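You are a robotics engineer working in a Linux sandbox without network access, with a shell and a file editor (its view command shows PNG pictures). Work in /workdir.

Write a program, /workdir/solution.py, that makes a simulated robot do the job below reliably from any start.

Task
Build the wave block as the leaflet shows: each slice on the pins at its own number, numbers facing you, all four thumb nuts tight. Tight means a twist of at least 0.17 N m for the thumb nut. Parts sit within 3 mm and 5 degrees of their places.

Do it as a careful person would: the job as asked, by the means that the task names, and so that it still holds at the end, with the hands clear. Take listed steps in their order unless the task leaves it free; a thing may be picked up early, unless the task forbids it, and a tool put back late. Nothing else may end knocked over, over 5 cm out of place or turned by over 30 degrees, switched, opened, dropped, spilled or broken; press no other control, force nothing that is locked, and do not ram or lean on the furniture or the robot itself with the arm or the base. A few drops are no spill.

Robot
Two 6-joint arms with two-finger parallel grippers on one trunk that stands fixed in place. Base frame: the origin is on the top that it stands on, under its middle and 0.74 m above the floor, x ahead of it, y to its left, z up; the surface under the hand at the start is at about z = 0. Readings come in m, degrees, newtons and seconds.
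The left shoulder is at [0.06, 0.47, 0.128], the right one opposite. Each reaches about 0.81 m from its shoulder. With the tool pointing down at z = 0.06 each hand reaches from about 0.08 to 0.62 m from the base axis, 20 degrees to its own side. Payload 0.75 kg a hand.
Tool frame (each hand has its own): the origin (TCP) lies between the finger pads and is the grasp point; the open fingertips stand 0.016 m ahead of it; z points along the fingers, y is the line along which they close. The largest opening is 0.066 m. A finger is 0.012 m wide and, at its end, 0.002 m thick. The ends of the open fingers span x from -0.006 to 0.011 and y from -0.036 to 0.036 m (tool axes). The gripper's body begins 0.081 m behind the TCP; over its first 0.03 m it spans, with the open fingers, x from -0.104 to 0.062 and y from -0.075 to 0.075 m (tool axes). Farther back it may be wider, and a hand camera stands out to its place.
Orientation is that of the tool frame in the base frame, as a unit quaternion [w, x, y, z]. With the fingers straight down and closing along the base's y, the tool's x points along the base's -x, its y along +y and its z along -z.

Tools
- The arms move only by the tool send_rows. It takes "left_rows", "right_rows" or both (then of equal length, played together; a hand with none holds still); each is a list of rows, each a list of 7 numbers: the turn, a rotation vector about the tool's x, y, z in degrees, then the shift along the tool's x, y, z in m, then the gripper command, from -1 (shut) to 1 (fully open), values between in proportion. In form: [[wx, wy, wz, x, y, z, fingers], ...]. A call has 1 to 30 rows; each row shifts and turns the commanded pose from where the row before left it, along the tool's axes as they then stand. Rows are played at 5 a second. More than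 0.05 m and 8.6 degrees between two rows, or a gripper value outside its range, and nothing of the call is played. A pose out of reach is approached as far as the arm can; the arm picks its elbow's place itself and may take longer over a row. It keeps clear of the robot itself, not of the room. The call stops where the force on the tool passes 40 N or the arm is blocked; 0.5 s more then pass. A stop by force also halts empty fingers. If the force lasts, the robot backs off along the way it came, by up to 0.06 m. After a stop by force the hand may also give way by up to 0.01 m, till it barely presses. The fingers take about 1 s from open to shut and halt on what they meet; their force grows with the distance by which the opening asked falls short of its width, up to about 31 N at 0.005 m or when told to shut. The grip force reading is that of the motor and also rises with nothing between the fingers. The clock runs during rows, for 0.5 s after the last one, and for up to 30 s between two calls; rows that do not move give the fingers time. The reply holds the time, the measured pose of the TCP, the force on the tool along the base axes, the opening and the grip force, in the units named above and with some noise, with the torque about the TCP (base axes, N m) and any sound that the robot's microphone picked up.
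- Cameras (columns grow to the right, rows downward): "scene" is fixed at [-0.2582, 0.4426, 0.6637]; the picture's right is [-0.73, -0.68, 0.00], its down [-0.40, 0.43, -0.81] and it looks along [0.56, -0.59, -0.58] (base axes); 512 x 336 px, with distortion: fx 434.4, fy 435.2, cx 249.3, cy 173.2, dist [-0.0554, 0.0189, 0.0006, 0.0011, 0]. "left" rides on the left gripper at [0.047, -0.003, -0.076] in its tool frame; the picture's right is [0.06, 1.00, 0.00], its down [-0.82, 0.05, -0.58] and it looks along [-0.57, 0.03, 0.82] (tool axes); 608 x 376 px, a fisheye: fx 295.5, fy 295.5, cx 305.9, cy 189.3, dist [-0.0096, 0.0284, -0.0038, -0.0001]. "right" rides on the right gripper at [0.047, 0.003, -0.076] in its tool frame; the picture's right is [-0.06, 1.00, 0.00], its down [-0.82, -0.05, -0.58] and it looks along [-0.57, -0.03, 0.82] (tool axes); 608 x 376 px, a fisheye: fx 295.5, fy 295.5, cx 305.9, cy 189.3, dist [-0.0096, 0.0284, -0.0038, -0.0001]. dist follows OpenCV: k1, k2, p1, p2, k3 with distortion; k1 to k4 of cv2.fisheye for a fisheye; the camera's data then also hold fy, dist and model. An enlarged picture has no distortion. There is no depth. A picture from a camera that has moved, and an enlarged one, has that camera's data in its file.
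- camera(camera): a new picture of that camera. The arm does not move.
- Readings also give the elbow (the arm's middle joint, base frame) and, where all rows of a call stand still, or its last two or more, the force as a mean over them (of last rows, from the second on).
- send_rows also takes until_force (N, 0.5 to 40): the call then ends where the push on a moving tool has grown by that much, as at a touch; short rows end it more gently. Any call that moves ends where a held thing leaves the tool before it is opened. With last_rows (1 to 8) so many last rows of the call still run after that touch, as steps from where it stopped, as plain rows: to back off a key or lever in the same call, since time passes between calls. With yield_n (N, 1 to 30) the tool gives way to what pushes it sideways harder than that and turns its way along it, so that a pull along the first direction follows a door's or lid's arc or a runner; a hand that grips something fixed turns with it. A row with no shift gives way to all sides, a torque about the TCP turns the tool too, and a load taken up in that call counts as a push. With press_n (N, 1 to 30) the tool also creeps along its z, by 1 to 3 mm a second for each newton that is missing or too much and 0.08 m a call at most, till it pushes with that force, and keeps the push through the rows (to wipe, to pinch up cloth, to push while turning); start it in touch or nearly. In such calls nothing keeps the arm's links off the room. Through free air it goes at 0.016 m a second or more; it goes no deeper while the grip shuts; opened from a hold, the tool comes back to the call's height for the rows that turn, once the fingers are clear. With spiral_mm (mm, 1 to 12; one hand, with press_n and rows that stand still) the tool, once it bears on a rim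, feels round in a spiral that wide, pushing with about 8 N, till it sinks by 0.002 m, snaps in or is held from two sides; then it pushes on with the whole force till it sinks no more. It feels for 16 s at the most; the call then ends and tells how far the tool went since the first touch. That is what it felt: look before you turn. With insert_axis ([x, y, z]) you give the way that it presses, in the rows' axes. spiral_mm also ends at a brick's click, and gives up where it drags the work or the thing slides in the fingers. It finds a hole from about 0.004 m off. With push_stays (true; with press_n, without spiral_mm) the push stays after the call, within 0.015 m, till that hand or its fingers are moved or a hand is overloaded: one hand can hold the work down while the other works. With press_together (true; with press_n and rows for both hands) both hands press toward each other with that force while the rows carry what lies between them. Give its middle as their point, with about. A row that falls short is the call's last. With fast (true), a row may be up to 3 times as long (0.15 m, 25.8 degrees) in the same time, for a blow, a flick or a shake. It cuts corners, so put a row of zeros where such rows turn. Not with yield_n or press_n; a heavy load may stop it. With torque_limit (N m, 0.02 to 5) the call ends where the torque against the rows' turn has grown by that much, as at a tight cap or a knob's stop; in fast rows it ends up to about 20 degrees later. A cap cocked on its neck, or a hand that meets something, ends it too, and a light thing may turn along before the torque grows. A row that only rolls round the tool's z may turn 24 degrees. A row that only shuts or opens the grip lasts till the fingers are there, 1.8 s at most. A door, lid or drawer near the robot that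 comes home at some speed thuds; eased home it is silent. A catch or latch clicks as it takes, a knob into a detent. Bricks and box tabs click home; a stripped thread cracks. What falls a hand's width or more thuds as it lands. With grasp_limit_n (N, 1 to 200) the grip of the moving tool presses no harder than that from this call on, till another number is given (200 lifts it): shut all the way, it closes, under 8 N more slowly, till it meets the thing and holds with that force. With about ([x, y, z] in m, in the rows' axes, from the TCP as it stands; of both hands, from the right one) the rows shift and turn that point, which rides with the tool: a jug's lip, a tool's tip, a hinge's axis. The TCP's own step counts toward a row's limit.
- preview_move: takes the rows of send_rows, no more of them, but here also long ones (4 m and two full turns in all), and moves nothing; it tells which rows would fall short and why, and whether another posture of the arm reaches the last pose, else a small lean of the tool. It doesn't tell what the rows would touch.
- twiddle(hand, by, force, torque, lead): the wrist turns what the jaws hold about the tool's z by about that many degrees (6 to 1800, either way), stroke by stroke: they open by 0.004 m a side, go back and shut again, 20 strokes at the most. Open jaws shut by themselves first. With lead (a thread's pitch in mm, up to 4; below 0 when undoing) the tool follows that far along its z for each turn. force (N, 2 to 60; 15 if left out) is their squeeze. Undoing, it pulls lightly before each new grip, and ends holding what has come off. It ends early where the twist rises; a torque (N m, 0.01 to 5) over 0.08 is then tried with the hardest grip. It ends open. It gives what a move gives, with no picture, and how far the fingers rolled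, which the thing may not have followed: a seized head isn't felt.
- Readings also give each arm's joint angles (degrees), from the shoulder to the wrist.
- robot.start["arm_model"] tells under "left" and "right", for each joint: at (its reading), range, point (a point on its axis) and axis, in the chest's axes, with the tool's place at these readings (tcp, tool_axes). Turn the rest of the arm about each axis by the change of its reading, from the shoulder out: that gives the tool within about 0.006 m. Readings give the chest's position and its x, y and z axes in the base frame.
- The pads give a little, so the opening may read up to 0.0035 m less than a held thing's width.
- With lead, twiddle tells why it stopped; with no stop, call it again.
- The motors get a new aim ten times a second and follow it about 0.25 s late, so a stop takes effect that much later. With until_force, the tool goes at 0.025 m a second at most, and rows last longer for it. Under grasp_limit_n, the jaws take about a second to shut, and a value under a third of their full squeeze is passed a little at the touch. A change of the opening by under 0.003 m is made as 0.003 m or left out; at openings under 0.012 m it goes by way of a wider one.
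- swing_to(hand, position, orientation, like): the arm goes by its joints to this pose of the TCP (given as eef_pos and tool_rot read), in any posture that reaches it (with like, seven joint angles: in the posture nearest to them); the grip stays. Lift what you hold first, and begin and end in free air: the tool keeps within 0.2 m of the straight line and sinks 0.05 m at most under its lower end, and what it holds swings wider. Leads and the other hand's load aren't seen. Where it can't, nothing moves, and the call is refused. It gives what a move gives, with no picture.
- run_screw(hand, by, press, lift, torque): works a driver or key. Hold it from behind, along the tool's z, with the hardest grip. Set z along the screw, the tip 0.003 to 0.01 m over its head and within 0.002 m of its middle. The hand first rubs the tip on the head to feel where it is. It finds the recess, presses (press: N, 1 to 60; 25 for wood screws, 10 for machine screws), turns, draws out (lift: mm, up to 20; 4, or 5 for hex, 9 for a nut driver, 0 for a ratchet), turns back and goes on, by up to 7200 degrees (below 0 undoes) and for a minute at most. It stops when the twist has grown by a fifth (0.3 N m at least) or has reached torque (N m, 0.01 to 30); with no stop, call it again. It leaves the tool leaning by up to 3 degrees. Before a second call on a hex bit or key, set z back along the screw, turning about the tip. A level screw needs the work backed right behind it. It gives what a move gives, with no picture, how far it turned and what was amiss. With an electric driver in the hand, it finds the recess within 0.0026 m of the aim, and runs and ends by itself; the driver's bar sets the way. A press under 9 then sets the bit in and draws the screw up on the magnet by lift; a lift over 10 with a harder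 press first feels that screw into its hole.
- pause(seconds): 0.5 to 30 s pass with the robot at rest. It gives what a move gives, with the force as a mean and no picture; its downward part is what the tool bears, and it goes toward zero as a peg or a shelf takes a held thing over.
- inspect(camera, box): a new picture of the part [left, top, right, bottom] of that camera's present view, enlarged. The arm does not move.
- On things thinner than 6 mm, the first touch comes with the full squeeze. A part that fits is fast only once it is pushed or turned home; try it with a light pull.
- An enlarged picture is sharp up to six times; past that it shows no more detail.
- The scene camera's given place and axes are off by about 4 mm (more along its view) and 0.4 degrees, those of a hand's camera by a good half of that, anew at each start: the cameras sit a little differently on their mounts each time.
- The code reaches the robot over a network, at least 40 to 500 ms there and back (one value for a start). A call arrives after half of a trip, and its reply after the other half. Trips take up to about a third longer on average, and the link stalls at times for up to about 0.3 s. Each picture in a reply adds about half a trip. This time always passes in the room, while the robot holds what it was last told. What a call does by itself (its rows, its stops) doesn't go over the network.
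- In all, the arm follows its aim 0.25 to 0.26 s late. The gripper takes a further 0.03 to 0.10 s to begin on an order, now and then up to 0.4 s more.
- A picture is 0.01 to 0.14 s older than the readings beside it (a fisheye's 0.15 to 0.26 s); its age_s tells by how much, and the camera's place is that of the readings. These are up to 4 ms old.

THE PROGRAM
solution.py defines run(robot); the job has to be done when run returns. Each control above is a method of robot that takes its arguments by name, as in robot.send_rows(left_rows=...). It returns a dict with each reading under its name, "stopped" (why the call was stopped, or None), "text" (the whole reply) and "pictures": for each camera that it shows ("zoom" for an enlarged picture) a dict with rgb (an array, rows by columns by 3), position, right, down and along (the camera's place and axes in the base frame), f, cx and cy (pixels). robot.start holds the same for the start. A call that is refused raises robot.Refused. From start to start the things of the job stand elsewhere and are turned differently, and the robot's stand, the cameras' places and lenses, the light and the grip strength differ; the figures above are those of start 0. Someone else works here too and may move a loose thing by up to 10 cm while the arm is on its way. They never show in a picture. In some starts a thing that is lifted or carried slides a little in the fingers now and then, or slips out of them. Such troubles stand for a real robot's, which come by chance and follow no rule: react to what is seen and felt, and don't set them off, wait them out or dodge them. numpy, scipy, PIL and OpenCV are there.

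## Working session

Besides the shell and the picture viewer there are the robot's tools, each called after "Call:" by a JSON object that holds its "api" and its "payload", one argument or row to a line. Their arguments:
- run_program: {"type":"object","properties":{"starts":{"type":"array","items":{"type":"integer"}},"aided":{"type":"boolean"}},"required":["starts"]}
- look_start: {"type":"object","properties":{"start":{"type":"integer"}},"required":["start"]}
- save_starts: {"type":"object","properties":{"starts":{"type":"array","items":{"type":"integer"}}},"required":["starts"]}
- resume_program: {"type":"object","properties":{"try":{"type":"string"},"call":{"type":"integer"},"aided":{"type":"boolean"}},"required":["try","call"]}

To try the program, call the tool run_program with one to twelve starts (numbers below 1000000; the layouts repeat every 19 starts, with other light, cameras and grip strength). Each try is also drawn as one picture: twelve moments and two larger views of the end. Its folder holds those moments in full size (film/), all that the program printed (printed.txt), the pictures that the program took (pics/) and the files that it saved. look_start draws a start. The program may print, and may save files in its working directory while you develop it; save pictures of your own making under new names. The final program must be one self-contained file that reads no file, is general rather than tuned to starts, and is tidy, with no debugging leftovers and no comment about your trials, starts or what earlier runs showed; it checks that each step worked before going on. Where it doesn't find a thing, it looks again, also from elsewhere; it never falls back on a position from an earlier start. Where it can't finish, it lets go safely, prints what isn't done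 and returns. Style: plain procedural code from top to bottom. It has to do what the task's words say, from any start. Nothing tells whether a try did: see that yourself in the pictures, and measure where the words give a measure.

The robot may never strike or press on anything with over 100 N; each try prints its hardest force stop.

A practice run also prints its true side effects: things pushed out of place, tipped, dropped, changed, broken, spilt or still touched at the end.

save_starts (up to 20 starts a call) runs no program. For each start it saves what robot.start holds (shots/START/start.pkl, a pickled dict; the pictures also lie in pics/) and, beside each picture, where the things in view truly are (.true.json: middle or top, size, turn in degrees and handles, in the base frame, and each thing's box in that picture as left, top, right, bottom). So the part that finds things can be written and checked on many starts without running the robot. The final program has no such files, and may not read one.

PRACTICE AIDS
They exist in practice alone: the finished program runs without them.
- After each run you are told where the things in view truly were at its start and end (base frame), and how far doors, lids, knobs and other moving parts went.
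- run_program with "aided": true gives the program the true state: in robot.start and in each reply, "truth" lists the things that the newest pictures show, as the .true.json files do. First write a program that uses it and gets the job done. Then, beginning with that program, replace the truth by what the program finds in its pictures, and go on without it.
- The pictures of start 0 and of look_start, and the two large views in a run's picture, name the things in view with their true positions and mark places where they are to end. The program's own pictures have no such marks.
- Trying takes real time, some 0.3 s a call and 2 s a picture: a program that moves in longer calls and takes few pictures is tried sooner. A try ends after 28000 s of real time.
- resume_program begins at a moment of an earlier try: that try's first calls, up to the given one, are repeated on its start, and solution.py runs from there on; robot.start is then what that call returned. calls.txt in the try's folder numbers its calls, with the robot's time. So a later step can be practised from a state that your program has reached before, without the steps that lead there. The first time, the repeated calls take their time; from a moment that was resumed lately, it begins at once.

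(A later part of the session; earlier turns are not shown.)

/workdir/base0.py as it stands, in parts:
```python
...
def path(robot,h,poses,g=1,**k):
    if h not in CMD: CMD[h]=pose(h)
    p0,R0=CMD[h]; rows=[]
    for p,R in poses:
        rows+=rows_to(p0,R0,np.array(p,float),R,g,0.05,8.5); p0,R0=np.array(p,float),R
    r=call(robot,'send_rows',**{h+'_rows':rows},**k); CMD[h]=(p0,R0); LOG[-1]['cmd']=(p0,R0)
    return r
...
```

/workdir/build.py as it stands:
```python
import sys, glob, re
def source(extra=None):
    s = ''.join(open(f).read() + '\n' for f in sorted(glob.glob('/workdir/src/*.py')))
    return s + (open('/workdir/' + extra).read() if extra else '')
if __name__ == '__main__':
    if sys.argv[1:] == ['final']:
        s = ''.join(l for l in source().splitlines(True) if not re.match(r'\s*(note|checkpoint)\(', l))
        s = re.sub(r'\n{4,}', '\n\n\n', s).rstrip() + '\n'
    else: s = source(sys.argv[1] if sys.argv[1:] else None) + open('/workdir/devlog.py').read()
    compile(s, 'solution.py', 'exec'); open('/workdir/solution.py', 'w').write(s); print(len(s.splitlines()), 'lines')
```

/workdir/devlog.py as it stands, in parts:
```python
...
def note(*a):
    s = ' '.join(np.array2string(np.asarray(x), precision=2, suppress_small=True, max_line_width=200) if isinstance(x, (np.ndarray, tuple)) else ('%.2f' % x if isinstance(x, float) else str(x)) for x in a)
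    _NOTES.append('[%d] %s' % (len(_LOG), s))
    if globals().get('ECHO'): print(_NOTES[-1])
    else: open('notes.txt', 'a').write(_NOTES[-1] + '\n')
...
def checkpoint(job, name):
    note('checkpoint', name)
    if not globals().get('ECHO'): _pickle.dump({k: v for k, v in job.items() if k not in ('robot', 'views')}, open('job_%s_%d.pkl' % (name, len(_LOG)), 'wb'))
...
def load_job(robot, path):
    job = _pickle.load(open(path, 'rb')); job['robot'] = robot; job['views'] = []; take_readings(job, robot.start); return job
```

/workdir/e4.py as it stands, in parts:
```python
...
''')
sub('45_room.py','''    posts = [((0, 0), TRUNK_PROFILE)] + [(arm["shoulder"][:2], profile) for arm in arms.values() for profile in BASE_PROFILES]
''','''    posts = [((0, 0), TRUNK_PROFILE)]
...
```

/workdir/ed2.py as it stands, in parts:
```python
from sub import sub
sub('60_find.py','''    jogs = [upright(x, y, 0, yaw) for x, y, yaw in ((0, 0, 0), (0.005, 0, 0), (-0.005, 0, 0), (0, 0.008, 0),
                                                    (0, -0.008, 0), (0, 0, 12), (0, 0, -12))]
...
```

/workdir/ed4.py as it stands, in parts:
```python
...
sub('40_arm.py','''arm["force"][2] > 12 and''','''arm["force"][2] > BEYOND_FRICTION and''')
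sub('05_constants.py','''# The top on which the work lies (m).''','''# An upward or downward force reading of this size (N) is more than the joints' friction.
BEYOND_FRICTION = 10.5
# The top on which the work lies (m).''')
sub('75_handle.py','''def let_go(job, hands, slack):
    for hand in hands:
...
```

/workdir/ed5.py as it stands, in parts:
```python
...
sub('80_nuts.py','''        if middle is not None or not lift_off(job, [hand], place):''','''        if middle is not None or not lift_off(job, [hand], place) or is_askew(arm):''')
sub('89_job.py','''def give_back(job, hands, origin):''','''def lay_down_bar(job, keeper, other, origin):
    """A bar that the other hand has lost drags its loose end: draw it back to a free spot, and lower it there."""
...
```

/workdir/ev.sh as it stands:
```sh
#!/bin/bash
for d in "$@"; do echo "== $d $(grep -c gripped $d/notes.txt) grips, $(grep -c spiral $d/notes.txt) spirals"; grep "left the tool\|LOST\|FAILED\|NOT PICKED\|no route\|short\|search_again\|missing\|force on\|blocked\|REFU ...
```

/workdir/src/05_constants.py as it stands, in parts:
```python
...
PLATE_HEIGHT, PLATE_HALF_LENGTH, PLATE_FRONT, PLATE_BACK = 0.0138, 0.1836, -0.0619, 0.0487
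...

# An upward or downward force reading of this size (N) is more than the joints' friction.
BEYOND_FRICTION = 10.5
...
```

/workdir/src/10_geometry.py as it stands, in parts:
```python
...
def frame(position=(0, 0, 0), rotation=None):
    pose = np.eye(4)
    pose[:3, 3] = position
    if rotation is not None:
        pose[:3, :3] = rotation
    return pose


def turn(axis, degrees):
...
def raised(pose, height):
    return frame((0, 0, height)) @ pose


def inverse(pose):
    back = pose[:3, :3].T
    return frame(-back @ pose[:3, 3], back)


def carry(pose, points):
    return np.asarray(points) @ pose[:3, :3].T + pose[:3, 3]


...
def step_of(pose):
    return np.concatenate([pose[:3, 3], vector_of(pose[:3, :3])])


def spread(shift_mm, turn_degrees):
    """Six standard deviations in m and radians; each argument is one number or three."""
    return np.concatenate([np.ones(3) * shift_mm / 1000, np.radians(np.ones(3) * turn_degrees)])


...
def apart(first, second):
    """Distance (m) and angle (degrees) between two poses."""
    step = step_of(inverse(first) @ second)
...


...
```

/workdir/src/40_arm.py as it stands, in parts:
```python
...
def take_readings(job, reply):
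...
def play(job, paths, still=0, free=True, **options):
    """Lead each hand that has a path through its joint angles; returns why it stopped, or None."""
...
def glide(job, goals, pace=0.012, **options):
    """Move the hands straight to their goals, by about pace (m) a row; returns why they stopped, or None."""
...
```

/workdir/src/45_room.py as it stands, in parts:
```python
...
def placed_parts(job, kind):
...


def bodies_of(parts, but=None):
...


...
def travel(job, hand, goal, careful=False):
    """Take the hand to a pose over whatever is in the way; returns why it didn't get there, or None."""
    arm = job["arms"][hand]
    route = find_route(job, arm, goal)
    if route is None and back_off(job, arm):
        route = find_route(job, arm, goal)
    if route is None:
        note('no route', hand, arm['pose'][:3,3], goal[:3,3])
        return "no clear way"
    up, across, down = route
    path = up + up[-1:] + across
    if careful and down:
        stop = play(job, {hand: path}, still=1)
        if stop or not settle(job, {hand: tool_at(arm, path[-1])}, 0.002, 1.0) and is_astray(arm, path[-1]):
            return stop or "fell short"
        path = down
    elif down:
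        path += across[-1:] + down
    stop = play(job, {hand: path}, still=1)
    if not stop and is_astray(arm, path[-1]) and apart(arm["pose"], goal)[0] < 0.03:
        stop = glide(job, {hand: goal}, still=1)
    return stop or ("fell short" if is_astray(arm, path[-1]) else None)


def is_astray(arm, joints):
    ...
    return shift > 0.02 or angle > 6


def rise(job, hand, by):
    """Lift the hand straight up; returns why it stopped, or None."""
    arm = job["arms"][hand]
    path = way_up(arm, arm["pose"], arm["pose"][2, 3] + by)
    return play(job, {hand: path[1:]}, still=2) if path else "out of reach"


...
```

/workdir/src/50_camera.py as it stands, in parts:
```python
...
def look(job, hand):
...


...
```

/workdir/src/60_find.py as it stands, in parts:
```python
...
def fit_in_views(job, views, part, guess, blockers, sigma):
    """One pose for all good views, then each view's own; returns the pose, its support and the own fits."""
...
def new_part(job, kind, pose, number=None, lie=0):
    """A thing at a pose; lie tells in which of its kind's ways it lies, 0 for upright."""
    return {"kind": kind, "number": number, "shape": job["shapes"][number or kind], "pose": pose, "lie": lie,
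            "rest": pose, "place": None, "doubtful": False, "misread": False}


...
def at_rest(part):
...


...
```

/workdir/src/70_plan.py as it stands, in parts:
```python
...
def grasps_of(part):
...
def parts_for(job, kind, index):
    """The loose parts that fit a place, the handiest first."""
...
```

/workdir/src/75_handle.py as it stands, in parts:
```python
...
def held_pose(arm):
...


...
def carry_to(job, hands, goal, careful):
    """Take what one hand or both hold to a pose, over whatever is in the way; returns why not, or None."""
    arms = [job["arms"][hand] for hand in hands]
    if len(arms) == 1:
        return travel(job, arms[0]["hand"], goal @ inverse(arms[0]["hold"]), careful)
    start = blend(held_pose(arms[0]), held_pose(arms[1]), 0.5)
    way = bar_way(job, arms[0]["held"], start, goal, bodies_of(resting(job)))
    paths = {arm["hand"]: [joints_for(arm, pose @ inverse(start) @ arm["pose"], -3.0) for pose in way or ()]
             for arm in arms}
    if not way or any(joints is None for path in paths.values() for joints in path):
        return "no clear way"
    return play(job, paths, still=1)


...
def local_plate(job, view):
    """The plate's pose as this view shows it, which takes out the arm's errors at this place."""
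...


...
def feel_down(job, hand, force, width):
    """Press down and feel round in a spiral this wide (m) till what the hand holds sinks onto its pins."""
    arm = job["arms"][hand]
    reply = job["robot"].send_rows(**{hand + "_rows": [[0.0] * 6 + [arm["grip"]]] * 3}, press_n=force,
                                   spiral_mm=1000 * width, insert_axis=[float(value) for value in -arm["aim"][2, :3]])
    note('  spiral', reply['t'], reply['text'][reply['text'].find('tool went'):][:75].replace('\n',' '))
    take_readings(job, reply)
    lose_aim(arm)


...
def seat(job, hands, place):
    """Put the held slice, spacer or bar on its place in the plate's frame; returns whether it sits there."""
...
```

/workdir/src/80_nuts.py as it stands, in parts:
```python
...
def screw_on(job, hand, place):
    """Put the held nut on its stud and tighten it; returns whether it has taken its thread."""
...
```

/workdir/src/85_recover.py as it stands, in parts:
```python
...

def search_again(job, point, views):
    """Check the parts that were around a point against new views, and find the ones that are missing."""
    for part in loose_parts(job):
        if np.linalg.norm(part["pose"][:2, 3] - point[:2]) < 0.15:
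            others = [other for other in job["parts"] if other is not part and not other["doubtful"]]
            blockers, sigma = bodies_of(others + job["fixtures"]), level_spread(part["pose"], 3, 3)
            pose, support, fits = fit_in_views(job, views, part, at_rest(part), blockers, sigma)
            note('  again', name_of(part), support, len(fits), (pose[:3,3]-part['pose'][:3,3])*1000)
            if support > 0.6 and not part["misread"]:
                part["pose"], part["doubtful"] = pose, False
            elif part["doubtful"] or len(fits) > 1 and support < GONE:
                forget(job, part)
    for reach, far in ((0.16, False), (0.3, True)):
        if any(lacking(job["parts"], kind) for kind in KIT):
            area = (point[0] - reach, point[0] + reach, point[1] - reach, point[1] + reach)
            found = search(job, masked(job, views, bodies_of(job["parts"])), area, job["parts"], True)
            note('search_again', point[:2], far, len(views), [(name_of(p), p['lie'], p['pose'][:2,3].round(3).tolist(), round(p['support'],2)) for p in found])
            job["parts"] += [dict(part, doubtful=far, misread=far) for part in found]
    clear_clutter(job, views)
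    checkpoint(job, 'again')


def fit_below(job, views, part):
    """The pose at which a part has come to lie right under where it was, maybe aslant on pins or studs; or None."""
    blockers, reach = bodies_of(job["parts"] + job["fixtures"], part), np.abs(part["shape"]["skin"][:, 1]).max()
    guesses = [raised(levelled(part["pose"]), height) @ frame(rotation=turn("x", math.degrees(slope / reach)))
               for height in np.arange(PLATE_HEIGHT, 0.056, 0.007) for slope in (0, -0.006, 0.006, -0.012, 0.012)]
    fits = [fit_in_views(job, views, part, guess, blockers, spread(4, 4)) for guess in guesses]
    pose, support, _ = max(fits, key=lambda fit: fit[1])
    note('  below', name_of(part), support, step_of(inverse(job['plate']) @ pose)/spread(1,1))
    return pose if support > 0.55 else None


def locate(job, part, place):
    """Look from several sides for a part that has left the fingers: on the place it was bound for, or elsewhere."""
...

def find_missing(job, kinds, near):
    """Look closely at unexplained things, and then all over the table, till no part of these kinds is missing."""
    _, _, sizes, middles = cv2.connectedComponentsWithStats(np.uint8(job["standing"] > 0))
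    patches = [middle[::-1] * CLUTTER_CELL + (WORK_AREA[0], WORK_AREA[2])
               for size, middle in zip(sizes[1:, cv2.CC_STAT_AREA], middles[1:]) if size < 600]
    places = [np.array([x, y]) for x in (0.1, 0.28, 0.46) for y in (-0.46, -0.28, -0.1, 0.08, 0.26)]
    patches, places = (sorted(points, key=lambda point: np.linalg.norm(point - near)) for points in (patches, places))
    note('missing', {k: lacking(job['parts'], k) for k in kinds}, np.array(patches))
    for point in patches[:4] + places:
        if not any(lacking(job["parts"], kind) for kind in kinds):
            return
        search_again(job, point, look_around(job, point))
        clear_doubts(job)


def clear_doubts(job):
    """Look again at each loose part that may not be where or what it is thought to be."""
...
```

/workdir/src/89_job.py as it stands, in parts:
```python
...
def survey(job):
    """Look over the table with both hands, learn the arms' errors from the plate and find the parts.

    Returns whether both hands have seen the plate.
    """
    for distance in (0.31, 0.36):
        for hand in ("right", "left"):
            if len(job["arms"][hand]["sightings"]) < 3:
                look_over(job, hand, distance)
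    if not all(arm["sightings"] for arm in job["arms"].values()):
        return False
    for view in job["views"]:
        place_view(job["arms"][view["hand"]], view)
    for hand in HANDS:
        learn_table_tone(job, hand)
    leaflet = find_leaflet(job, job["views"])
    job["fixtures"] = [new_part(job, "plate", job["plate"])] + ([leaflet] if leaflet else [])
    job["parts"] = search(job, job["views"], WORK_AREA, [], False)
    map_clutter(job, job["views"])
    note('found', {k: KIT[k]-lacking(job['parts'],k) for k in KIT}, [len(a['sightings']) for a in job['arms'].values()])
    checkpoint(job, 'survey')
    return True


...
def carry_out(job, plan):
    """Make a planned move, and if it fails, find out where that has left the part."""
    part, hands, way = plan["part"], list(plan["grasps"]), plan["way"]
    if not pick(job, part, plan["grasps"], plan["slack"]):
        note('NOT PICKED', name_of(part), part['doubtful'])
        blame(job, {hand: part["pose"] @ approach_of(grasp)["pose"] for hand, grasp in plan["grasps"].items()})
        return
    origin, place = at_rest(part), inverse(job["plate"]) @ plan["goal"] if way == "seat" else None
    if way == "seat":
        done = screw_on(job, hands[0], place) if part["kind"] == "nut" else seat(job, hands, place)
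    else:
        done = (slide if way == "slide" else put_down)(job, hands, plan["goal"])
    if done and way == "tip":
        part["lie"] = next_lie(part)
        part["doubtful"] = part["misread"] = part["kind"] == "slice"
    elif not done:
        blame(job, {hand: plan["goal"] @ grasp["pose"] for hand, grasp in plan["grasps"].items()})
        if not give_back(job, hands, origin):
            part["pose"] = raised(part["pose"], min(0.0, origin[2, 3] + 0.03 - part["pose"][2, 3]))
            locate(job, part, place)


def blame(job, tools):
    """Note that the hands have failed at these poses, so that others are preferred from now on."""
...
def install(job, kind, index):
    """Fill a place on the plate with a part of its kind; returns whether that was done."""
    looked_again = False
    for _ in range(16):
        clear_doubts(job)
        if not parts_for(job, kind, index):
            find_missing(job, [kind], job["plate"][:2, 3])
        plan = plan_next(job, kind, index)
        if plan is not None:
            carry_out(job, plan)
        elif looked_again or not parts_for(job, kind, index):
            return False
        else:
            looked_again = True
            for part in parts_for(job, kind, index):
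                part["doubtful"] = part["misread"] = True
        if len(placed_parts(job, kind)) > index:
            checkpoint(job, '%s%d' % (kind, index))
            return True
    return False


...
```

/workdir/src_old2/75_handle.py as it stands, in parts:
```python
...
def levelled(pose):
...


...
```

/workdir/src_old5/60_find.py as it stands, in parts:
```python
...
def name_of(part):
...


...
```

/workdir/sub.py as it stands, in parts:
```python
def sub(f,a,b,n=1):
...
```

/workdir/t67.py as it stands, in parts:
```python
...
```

Call:
{"api": "resume_program", "payload": {
  "try": "033_start211",
  "call": 120
}}

```text
start 211: the program ran to its end; ended at 219 s after 4 calls; force stops 0; side effects: none; picture: runs/034_start211/film.png
truly, at the start (base frame, m): contour slice middle [0.327, -0.443, 0.036], turned -124.0 degrees; contour slice middle [0.262, 0.236, 0.039], turned -89.0 degrees; contour slice middle [0.466, -0.471, 0.039], turned -95.0 degrees; contour slice middle [0.507, 0.151, 0.038], turned -104.0 degrees; contour slice middle [0.446, -0.35, 0.035], turned -87.0 degrees; contour slice middle [0.227, 0.096, 0.031], turned -108.0 degrees; contour slice middle [0.381, 0.259, 0.028], turned -88.0 degrees; contour slice middle [0.429, -0.428, 0.029], turned -99.0 degrees; contour slice middle [0.254, 0.165, 0.033], turned -120.0 degrees; contour slice middle [0.25, -0.368, 0.038], turned -85.0 degrees; contour slice middle [0.464, 0.104, 0.043], turned -84.0 degrees; contour slice middle [0.35, -0.348, 0.046], turned -104.0 degrees; spacer block middle [0.471, 0.001, 0.008], turned 3.0 degrees; clamp bar middle [0.368, -0.129, 0.008], turned -89.0 degrees; spacer block middle [0.474, -0.258, 0.008], turned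 0.0 degrees; clamp bar middle [0.415, -0.133, 0.008], turned -85.0 degrees
truly, at the end (base frame, m): contour slice middle [0.275, -0.04, 0.05], turned -90.0 degrees; contour slice middle [0.275, -0.059, 0.053], turned -90.0 degrees; contour slice middle [0.275, -0.078, 0.053], turned -90.0 degrees; contour slice middle [0.507, 0.151, 0.038], turned -104.0 degrees; contour slice middle [0.446, -0.35, 0.035], turned -87.0 degrees; contour slice middle [0.227, 0.096, 0.031], turned -108.0 degrees; contour slice middle [0.381, 0.259, 0.028], turned -88.0 degrees; contour slice middle [0.429, -0.428, 0.029], turned -99.0 degrees; contour slice middle [0.254, 0.165, 0.033], turned -120.0 degrees; contour slice middle [0.25, -0.368, 0.038], turned -85.0 degrees; contour slice middle [0.464, 0.104, 0.043], turned -84.0 degrees; contour slice middle [0.35, -0.348, 0.046], turned -104.0 degrees; spacer block middle [0.471, 0.001, 0.008], turned 3.0 degrees; clamp bar middle [0.368, -0.129, 0.008], turned -89.0 degrees; spacer block middle [0.474, -0.258, 0.008], turned 0.0 degrees; clamp bar middle [0.415, -0.133, 0.008], turned -85.0 degrees
start 213.0 [ 0.2757 -0.0764  0.0569] [-11.3, -0.4, 11.6] None
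until 214.2 [ 0.2756 -0.0764  0.057 ] [-1.7, -2.1, 0.6] stopped in row 2 (right hand): the force on the tool changed by as much as was asked; the commanded pose now lies on the row's line, as far along as the tool got
still 215.5 [ 0.2755 -0.0764  0.0571] [-0.9, -1.4, -1.1] None
open 216.9 [ 0.2756 -0.0766  0.057 ] [-1.2, -1.5, 0.0] None
rise 218.6 [ 0.2728 -0.0887  0.0925] [-0.5, -1.3, -5.2] None
calls 4 real 3 cpu 0
```

```bash
cd /workdir && echo D > mode.txt; python3 t67.py runs/033_start211 119 125 right | grep -v "last rows" | cut -c1-220
```

```text
119 send_rows {'right_rows': 4} 195.4 [0.2756, -0.077, 0.0683] [-2.2, -2.8, 11.0] [58.6, 16.6, 0.0, 100.1, 7.5, 52.7, -33.0] None []
120 send_rows {'right_rows': 3, 'press_n': 8, 'spiral_mm': 4.0, 'insert_axis': 3} 213.0 [0.2757, -0.0765, 0.057] [-12.0, -2.6, 12.3] [58.1, 17.9, 0.0, 100.6, 9.0, 51.5, -35.1] None []
121 send_rows {'right_rows': 1} 213.9 [0.2756, -0.0764, 0.0567] [-11.7, -2.7, 24.1] [58.1, 17.9, 0.0, 100.7, 9.2, 51.3, -35.2] None []
122 camera {'camera': 'right'} None None None None None [(array([ 0.2733, -0.1382,  0.1204]), 0.158)]
123 send_rows {'right_rows': 1} 215.1 [0.2756, -0.0763, 0.0567] [-12.7, -3.7, 14.2] [58.1, 17.9, 0.0, 100.7, 9.3, 51.3, -35.2] None []
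124 send_rows {'right_rows': 1} 216.2 [0.2797, -0.0785, 0.0533] [-9.1, 0.3, 5.8] [57.6, 18.3, 0.0, 100.7, 8.9, 51.1, -35.2] None []
125 send_rows {'right_rows': 5} 217.9 [0.2884, -0.085, 0.0986] [-1.0, 0.5, -3.7] [56.7, 15.5, 0.0, 95.2, 6.8, 61.1, -33.5] None []
```

Call:
{"api": "resume_program", "payload": {
  "try": "033_start211",
  "call": 120
}}

```text
start 211: the program ran to its end; ended at 219 s after 4 calls; force stops 0; side effects: none; picture: runs/035_start211/film.png
truly, at the start (base frame, m): contour slice middle [0.327, -0.443, 0.036], turned -124.0 degrees; contour slice middle [0.262, 0.236, 0.039], turned -89.0 degrees; contour slice middle [0.466, -0.471, 0.039], turned -95.0 degrees; contour slice middle [0.507, 0.151, 0.038], turned -104.0 degrees; contour slice middle [0.446, -0.35, 0.035], turned -87.0 degrees; contour slice middle [0.227, 0.096, 0.031], turned -108.0 degrees; contour slice middle [0.381, 0.259, 0.028], turned -88.0 degrees; contour slice middle [0.429, -0.428, 0.029], turned -99.0 degrees; contour slice middle [0.254, 0.165, 0.033], turned -120.0 degrees; contour slice middle [0.25, -0.368, 0.038], turned -85.0 degrees; contour slice middle [0.464, 0.104, 0.043], turned -84.0 degrees; contour slice middle [0.35, -0.348, 0.046], turned -104.0 degrees; spacer block middle [0.471, 0.001, 0.008], turned 3.0 degrees; clamp bar middle [0.368, -0.129, 0.008], turned -89.0 degrees; spacer block middle [0.474, -0.258, 0.008], turned 0.0 degrees; clamp bar middle [0.415, -0.133, 0.008], turned -85.0 degrees
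truly, at the end (base frame, m): contour slice middle [0.275, -0.04, 0.05], turned -90.0 degrees; contour slice middle [0.275, -0.059, 0.053], turned -90.0 degrees; contour slice middle [0.274, -0.078, 0.053], turned -91.0 degrees; contour slice middle [0.507, 0.151, 0.038], turned -104.0 degrees; contour slice middle [0.446, -0.35, 0.035], turned -87.0 degrees; contour slice middle [0.227, 0.096, 0.031], turned -108.0 degrees; contour slice middle [0.381, 0.259, 0.028], turned -88.0 degrees; contour slice middle [0.254, 0.165, 0.033], turned -120.0 degrees; contour slice middle [0.25, -0.368, 0.038], turned -85.0 degrees; contour slice middle [0.464, 0.104, 0.043], turned -84.0 degrees; contour slice middle [0.35, -0.348, 0.046], turned -104.0 degrees; spacer block middle [0.471, 0.001, 0.008], turned 3.0 degrees; clamp bar middle [0.368, -0.129, 0.008], turned -89.0 degrees; spacer block middle [0.474, -0.258, 0.008], turned 0.0 degrees; clamp bar middle [0.415, -0.133, 0.008], turned -85.0 degrees; thumb nut middle [0.121, -0.013, 0.008], turned 113.0 degrees
start 213.0 [ 0.2757 -0.0764  0.0569] [-11.3, -0.4, 11.6] None
swing 213.9 [ 0.2756 -0.0764  0.0569] [-1.2, -2.5, 7.1] None
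still 215.2 [ 0.2755 -0.0763  0.0569] [-0.6, -1.0, 7.0] None
open 217.1 [ 0.2751 -0.0766  0.0572] [-1.7, -1.6, 0.1] None
rise 218.8 [ 0.2722 -0.0916  0.0836] [-0.4, 0.3, -5.3] None
calls 4 real 3 cpu 0
```

```bash
cd /workdir && cat > x16.py <<'E'
def run(robot):
    job=load_job(robot,'/workdir/runs/033_start207/job_slice0_75.pkl')
    part=[p for p in job['parts'] if p['number']==2][0]
    arm=job['arms']['left']; g=[g for g in grasps_of(part) if g['seats'] and g['lean']==0][0]
    arm.update(held=part,grasp=g,hold=inverse(g['pose']),grip=-1.0); part['pose']=held_pose(arm)
    views=[]
    for n in range(4):
        views.append(look(job,'left')); r=robot.send_rows(left_rows=[[0,0,0,0,0,0,-1]]); take_readings(job,r); print(r['t'],r['left_eef_pos'],r['left_wrist_force'])
    for v in views: print(np.round(step_of(inverse(job['plate'])@local_plate(job,v))/spread(1,1),2))
E
python3 build.py x16.py
```

```text
2587 lines
```

Call:
{"api": "resume_program", "payload": {
  "try": "033_start207",
  "call": 86
}}

```text
start 207: the program ran to its end; ended at 134 s after 8 calls; force stops 0; side effects: wave slice is still touched; picture: runs/036_start207/film.png
truly, at the start (base frame, m): contour slice middle [0.325, -0.448, 0.036], turned -100.0 degrees; contour slice middle [0.339, 0.2, 0.039], turned -78.0 degrees; contour slice middle [0.44, -0.385, 0.039], turned -89.0 degrees; contour slice middle [0.471, 0.123, 0.038], turned -81.0 degrees; contour slice middle [0.462, -0.348, 0.035], turned -93.0 degrees; contour slice middle [0.3, 0.065, 0.031], turned 114.0 degrees; contour slice middle [0.547, 0.228, 0.028], turned 132.0 degrees; contour slice middle [0.459, -0.468, 0.029], turned -87.0 degrees; contour slice middle [0.346, 0.127, 0.033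], turned -104.0 degrees; contour slice middle [0.355, -0.516, 0.038], turned -80.0 degrees; contour slice middle [0.422, 0.065, 0.043], turned -107.0 degrees; contour slice middle [0.303, -0.38, 0.046], turned -105.0 degrees; spacer block middle [0.475, -0.055, 0.008], turned 22.0 degrees; clamp bar middle [0.359, -0.182, 0.008], turned -93.0 degrees; spacer block middle [0.491, -0.26, 0.008], turned 10.0 degrees; clamp bar middle [0.42, -0.148, 0.008], turned -92.0 degrees
truly, at the end (base frame, m): contour slice middle [0.275, -0.04, 0.05], turned -90.0 degrees; contour slice middle [0.277, -0.069, 0.08], turned -90.0 degrees; contour slice middle [0.44, -0.385, 0.039], turned -89.0 degrees; contour slice middle [0.471, 0.123, 0.038], turned -81.0 degrees; contour slice middle [0.462, -0.348, 0.035], turned -93.0 degrees; contour slice middle [0.3, 0.065, 0.031], turned 114.0 degrees; contour slice middle [0.547, 0.228, 0.028], turned 132.0 degrees; contour slice middle [0.459, -0.468, 0.029], turned -87.0 degrees; contour slice middle [0.346, 0.127, 0.033], turned -104.0 degrees; contour slice middle [0.355, -0.516, 0.038], turned -80.0 degrees; contour slice middle [0.422, 0.065, 0.043], turned -107.0 degrees; contour slice middle [0.303, -0.38, 0.046], turned -105.0 degrees; spacer block middle [0.475, -0.055, 0.008], turned 22.0 degrees; clamp bar middle [0.359, -0.182, 0.008], turned -93.0 degrees; spacer block middle [0.491, -0.26, 0.008], turned 10.0 degrees; clamp bar middle [0.42, -0.148, 0.008], turned -92.0 degrees
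131.2 [0.2732, -0.068, 0.0852] [7.7, -17.7, 1.9]
132.0 [0.2733, -0.068, 0.0853] [6.9, -17.4, 1.4]
133.1 [0.2733, -0.0679, 0.0855] [6.5, -16.4, 0.7]
134.0 [0.2733, -0.0679, 0.0857] [6.1, -16.5, 0.7]
[-6.72 -3.56 -6.15 -0.03 -0.1  -0.08]
[-2.   -1.73 -0.18 -0.1   0.09 -0.05]
[-1.92 -1.67 -0.22 -0.1   0.08 -0.07]
[-1.94 -1.69 -0.23 -0.1   0.07 -0.05]
calls 8 real 6 cpu 1
```

```bash
cd /workdir && cat > ed6.py <<'E'
from sub import sub
sub('05_constants.py','''# An upward or downward force reading''','''# Still rows before a picture: it is older than its readings, and a stretched arm takes a while to come to rest.
CALM_ROWS = 3

# An upward or downward force reading''')
sub('45_room.py','''    stop = play(job, {hand: path}, still=1)
    if not stop and is_astray(arm, path[-1]) and apart(arm["pose"], goal)[0] < 0.03:
        stop = glide(job, {hand: goal}, still=1)''','''    stop = play(job, {hand: path}, still=CALM_ROWS)
    if not stop and is_astray(arm, path[-1]) and apart(arm["pose"], goal)[0] < 0.03:
        stop = glide(job, {hand: goal}, still=CALM_ROWS)''')
sub('45_room.py','''play(job, {hand: path[1:]}, still=2)''','''play(job, {hand: path[1:]}, still=CALM_ROWS)''')
sub('75_handle.py','''        return "no clear way"
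    return play(job, paths, still=1)''','''        return "no clear way"
    return play(job, paths, still=CALM_ROWS)''')
sub('75_handle.py','''    arm = job["arms"][hand]
    reply = job["robot"].send_rows(**{hand + "_rows": [[0.0] * 6 + [arm["grip"]]] * 3}, press_n=force,
                                   spiral_mm=1000 * width, insert_axis=[float(value) for value in -arm["aim"][2, :3]])
    note('  spiral', reply['t'], reply['text'][reply['text'].find('tool went'):][:75].replace('\\n',' '))
''','''    arm, robot = job["arms"][hand], job["robot"]
    down = [float(value) for value in -arm["aim"][2, :3]]
    reply = robot.send_rows(**{hand + "_rows": [[0.0] * 6 + [arm["grip"]]] * 3}, press_n=force,
                            spiral_mm=1000 * width, insert_axis=down)
    note('  spiral', reply['t'], reply['text'][reply['text'].find('tool went'):][:75].replace('\\n',' '))
    if not reply["stopped"]:
        # A spiral that has run out leaves the hand pushing sideways; a stop at a touch takes that push away.
        row = [0.0] * 3 + [0.002 * value for value in down] + [arm["grip"]]
        reply = robot.send_rows(**{hand + "_rows": [row] * 3}, until_force=0.5)
''')
sub('60_find.py','''"rest": pose, "place": None, "doubtful": False, "misread": False}''','''"rest": pose, "place": None, "bound for": None, "doubtful": False, "misread": False}''')
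s=open('src/85_recover.py').read()
a=s.index('def fit_below'); b=s.index('def find_missing')
s=s[:a]+s[b:]
s=s.replace('''def search_again(job, point, views):''','''def find_over_place(job, views, part):
    """Seek a part at the place that it was bound for, seated or aslant on pins or studs; returns whether it is there."""
    goal = None if part["bound for"] is None else job["plate"] @ part["bound for"]
    if goal is None or np.linalg.norm((goal - part["pose"])[:2, 3]) > 0.04:
        return False
    blockers, skin = bodies_of(job["parts"] + job["fixtures"], part), part["shape"]["skin"]
    tilts = np.degrees(np.array([0, -0.006, 0.006, -0.012, 0.012]) / np.abs(skin[:, 1]).max())
    guesses = [raised(levelled(part["pose"]), height) @ frame(rotation=turn("x", tilt))
               for height in np.arange(PLATE_HEIGHT, 0.056, 0.007) for tilt in tilts]
    fits = [fit_in_views(job, views, part, guess, blockers, spread(4, 4)) for guess in guesses]
    pose, support, _ = max(fits, key=lambda fit: fit[1])
    note('  below', name_of(part), support, step_of(inverse(job['plate']) @ pose)/spread(1,1))
    if support < 0.55:
        return False
    part.update(pose=pose, rest=pose, doubtful=False, misread=False)
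    if np.linalg.norm(carry(pose, skin) - carry(goal, skin), axis=1).max() < 0.005:
        part.update(pose=goal, place=part["bound for"])
    return True


def search_again(job, point, views):''')
s=s.replace('''        if np.linalg.norm(part["pose"][:2, 3] - point[:2]) < 0.15:''','''        if np.linalg.norm(part["pose"][:2, 3] - point[:2]) < 0.15 and not find_over_place(job, views, part):''')
open('src/85_recover.py','w').write(s)
sub('89_job.py','''    origin, place = at_rest(part), inverse(job["plate"]) @ plan["goal"] if way == "seat" else None
    if way == "seat":
        done = screw_on(job, hands[0], place) if part["kind"] == "nut" else seat(job, hands, place)
    else:
        done = (slide if way == "slide" else put_down)(job, hands, plan["goal"])
''','''    origin, place, part["bound for"] = at_rest(part), inverse(job["plate"]) @ plan["goal"], None
    if way != "seat":
        done = (slide if way == "slide" else put_down)(job, hands, plan["goal"])
    elif part["kind"] == "nut":
        done = screw_on(job, hands[0], place)
    else:
        done, part["bound for"] = seat(job, hands, place), place
''')
sub('89_job.py','''            part["pose"] = raised(part["pose"], min(0.0, origin[2, 3] + 0.03 - part["pose"][2, 3]))
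            locate(job, part, place)
''','''            part["pose"] = raised(part["pose"], min(0.0, origin[2, 3] + 0.03 - part["pose"][2, 3]))
            part["doubtful"] = part["misread"] = True
            clear_doubts(job)
            find_missing(job, [part["kind"]], part["pose"][:2, 3])
''')
sub('89_job.py','''        clear_doubts(job)
        if not parts_for(job, kind, index):
            find_missing''','''        clear_doubts(job)
        if len(placed_parts(job, kind)) > index:
            checkpoint(job, '%s%d' % (kind, index))
            break
        if not parts_for(job, kind, index):
            find_missing''')
sub('89_job.py','''            return False
        else:
            looked_again = True
            for part in parts_for(job, kind, index):
                part["doubtful"] = part["misread"] = True
        if len(placed_parts(job, kind)) > index:
            checkpoint(job, '%s%d' % (kind, index))
            return True
    return False
''','''            break
        else:
            looked_again = True
            for part in parts_for(job, kind, index):
                part["doubtful"] = part["misread"] = True
    return len(placed_parts(job, kind)) > index
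''')
E
python3 ed6.py && sed -n '/^def give_back/,/^def build/p' src/89_job.py
```

```text
def give_back(job, hands, origin):
    """After a move has failed, set the part back where it was taken; returns whether the hands could do that."""
    arms = [job["arms"][hand] for hand in hands]
    if not all(arm["held"] for arm in arms):
        return False
    note('FAILED', name_of(arms[0]['held']), [(arm['gap'], arm['pose'][:3,3].round(3).tolist()) for arm in arms])
    checkpoint(job, 'failed')
    for _ in range(3):
        set_gap(job, hands, 0.0)
        if not all(is_holding(arm) for arm in arms):
            break
        if put_down(job, hands, origin):
            return True
    for keeper, other in zip(arms, arms[::-1]):
        if is_holding(keeper) and not is_holding(other) and lay_down_bar(job, keeper["hand"], other["hand"], origin):
            return True
    note('LOST', job['robot'].camera(camera='scene') and 0)
    let_go(job, hands, PICK_SLACK)
    return False


def carry_out(job, plan):
    """Make a planned move, and if it fails, find out where that has left the part."""
    part, hands, way = plan["part"], list(plan["grasps"]), plan["way"]
    if not pick(job, part, plan["grasps"], plan["slack"]):
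        note('NOT PICKED', name_of(part), part['doubtful'])
        blame(job, {hand: part["pose"] @ approach_of(grasp)["pose"] for hand, grasp in plan["grasps"].items()})
        return
    origin, place, part["bound for"] = at_rest(part), inverse(job["plate"]) @ plan["goal"], None
    if way != "seat":
        done = (slide if way == "slide" else put_down)(job, hands, plan["goal"])
    elif part["kind"] == "nut":
        done = screw_on(job, hands[0], place)
    else:
        done, part["bound for"] = seat(job, hands, place), place
    if done and way == "tip":
        part["lie"] = next_lie(part)
        part["doubtful"] = part["misread"] = part["kind"] == "slice"
    elif not done:
        blame(job, {hand: plan["goal"] @ grasp["pose"] for hand, grasp in plan["grasps"].items()})
        if not give_back(job, hands, origin):
            part["pose"] = raised(part["pose"], min(0.0, origin[2, 3] + 0.03 - part["pose"][2, 3]))
            part["doubtful"] = part["misread"] = True
            clear_doubts(job)
            find_missing(job, [part["kind"]], part["pose"][:2, 3])


def blame(job, tools):
    """Note that the hands have failed at these poses, so that others are preferred from now on."""
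    for hand, tool in tools.items():
        job["arms"][hand]["failures"].append(solve_joints(job["arms"][hand], tool))


def install(job, kind, index):
    """Fill a place on the plate with a part of its kind; returns whether that was done."""
    looked_again = False
    for _ in range(16):
        clear_doubts(job)
        if len(placed_parts(job, kind)) > index:
            checkpoint(job, '%s%d' % (kind, index))
            break
        if not parts_for(job, kind, index):
            find_missing(job, [kind], job["plate"][:2, 3])
        plan = plan_next(job, kind, index)
        if plan is not None:
            carry_out(job, plan)
        elif looked_again or not parts_for(job, kind, index):
            break
        else:
            looked_again = True
            for part in parts_for(job, kind, index):
                part["doubtful"] = part["misread"] = True
    return len(placed_parts(job, kind)) > index


def build(job):
```

```bash
cd /workdir && wc -l src/*.py && python3 build.py && python3 -c "import ast;ast.parse(open('solution.py').read())" && N=14 W=150 ./ev.sh runs/033_* 2>&1 | head -150
```

```text
     8 src/00_head.py
   115 src/05_constants.py
   115 src/10_geometry.py
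   220 src/20_shapes.py
   101 src/30_fit.py
   200 src/40_arm.py
   245 src/45_room.py
   142 src/50_camera.py
   300 src/60_find.py
   342 src/70_plan.py
   302 src/75_handle.py
   138 src/80_nuts.py
    98 src/85_recover.py
   183 src/89_job.py
  2509 total
2583 lines
== runs/033_start206 29 grips, 2 spirals
[56] found {'slice': 12, 'spacer': 2, 'bar': 2, 'nut': 4} [9, 9]
[56] missing {'slice': 0, 'spacer': 0, 'bar': 0, 'nut': 0} [[ 0.26  0.36]
== runs/033_start207 2 grips, 1 spirals
[56] found {'slice': 12, 'spacer': 2, 'bar': 2, 'nut': 4} [9, 9]
[56] missing {'slice': 0, 'spacer': 0, 'bar': 0, 'nut': 0} [[ 0.25  0.36]
[112] NOT PICKED slice 2 True
[120] search_again [ 0.27 -0.06] False 4 []
[120] search_again [ 0.27 -0.06] True 4 []
[120] missing {'slice': 1} [[ 0.26  0.37]
[129] search_again [0.26 0.37] False 4 []
[129] search_again [0.26 0.37] True 4 []
[137] search_again [0.25 0.43] False 4 []
[137] search_again [0.25 0.43] True 4 []
[147] search_again [ 0.67 -0.58] False 4 []
[147] search_again [ 0.67 -0.58] True 4 []
[157] search_again [0.67 0.43] False 4 []
[157] search_again [0.67 0.43] True 4 []
== runs/033_start208 30 grips, 2 spirals
[56] found {'slice': 12, 'spacer': 2, 'bar': 2, 'nut': 4} [9, 9]
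[56] missing {'slice': 0, 'spacer': 0, 'bar': 0, 'nut': 0} [[ 0.25  0.36]
[414] plan a bar [ 0.34 -0.11] cost inf
[444] plan a bar [ 0.34 -0.11] cost inf
[444] plan a bar [ 0.34 -0.11] cost inf
[444] slide 13.19 [array([ 0.0317121 , -0.03865673]), [('right', 0, -12, -0.153)]]
== runs/033_start209 33 grips, 1 spirals
[56] found {'slice': 12, 'spacer': 2, 'bar': 2, 'nut': 4} [8, 9]
[56] missing {'slice': 0, 'spacer': 0, 'bar': 0, 'nut': 0} [[0.21 0.36]
== runs/033_start210 29 grips, 0 spirals
[56] found {'slice': 12, 'spacer': 2, 'bar': 2, 'nut': 4} [8, 9]
[56] missing {'slice': 0, 'spacer': 0, 'bar': 0, 'nut': 0} [[ 0.25  0.36]
== runs/033_start211 29 grips, 5 spirals
[56] found {'slice': 12, 'spacer': 2, 'bar': 2, 'nut': 4} [9, 9]
[56] missing {'slice': 0, 'spacer': 0, 'bar': 0, 'nut': 0} [[ 0.26  0.37]
== runs/033_start212 33 grips, 2 spirals
[56] found {'slice': 12, 'spacer': 2, 'bar': 2, 'nut': 4} [9, 9]
[56] missing {'slice': 0, 'spacer': 0, 'bar': 0, 'nut': 0} [[ 0.71  0.05]
[556] stopped: stopped in row 11 (right hand): the held thing left the tool
[567] search_again [ 0.32 -0.33] False 4 [('a nut', 1, [0.309, -0.5], 0.78)]
[567] missing {'nut': 0} [[ 0.67 -0.59]
[577] stopped: stopped in row 5 (right hand): the held thing left the tool
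[577] FAILED a nut [(0.0, [0.292, -0.489, 0.109])]
[579] LOST 0
[589] search_again [ 0.31 -0.5 ] False 4 [('a nut', 3, [0.314, -0.501], 0.77)]
[589] missing {'nut': 0} [[ 0.67 -0.59]
== runs/033_start213 28 grips, 0 spirals
[56] found {'slice': 12, 'spacer': 2, 'bar': 2, 'nut': 4} [9, 9]
[56] missing {'slice': 0, 'spacer': 0, 'bar': 0, 'nut': 0} [[ 0.25  0.36]
== runs/033_start214 30 grips, 0 spirals
[56] found {'slice': 12, 'spacer': 2, 'bar': 2, 'nut': 4} [9, 9]
[56] missing {'slice': 0, 'spacer': 0, 'bar': 0, 'nut': 0} [[ 0.26  0.36]
[201] stopped: stopped in row 30 (left hand): the held thing left the tool
[201] FAILED slice 6 [(0.0, [0.122, 0.119, 0.08])]
[203] LOST 0
[212] search_again [0.12 0.12] False 4 [('slice 6', 0, [0.135, 0.108], 0.79)]
[212] missing {'slice': 0} [[ 0.27  0.36]
[436] stopped: stopped in row 6 (right hand): the held thing left the tool
[436] FAILED a spacer [(0.0, [0.183, 0.067, 0.071])]
[438] LOST 0
[449] search_again [0.14 0.08] False 4 [('a spacer', 0, [0.142, 0.078], 0.9)]
[449] missing {'spacer': 0} [[ 0.26  0.36]
== runs/033_start215 26 grips, 0 spirals
[56] found {'slice': 12, 'spacer': 2, 'bar': 2, 'nut': 4} [9, 9]
[56] missing {'slice': 0, 'spacer': 0, 'bar': 0, 'nut': 0} [[ 0.26  0.36]
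== runs/033_start216 26 grips, 0 spirals
[56] found {'slice': 12, 'spacer': 2, 'bar': 2, 'nut': 4} [7, 9]
[56] missing {'slice': 0, 'spacer': 0, 'bar': 0, 'nut': 0} [[ 0.08 -0.6 ]
[361] NOT PICKED a spacer True
[369] search_again [ 0.46 -0.2 ] False 4 [('a spacer', 0, [0.502, -0.153], 0.9)]
[443] no route right [ 0.31 -0.34  0.11] [ 0.03 -0.15  0.06]
[443] NOT PICKED a nut False
== runs/033_start217 34 grips, 3 spirals
[56] found {'slice': 12, 'spacer': 2, 'bar': 2, 'nut': 4} [9, 9]
[56] missing {'slice': 0, 'spacer': 0, 'bar': 0, 'nut': 0} [[ 0.71  0.05]
[394] stopped: stopped in row 8 (right hand): the held thing left the tool
[394] FAILED a spacer [(0.0, [0.321, -0.297, 0.127])]
[396] LOST 0
[405] search_again [ 0.28 -0.3 ] False 4 [('a spacer', 2, [0.383, -0.325], 0.86)]
[405] missing {'spacer': 0} [[ 0.67 -0.59]
```

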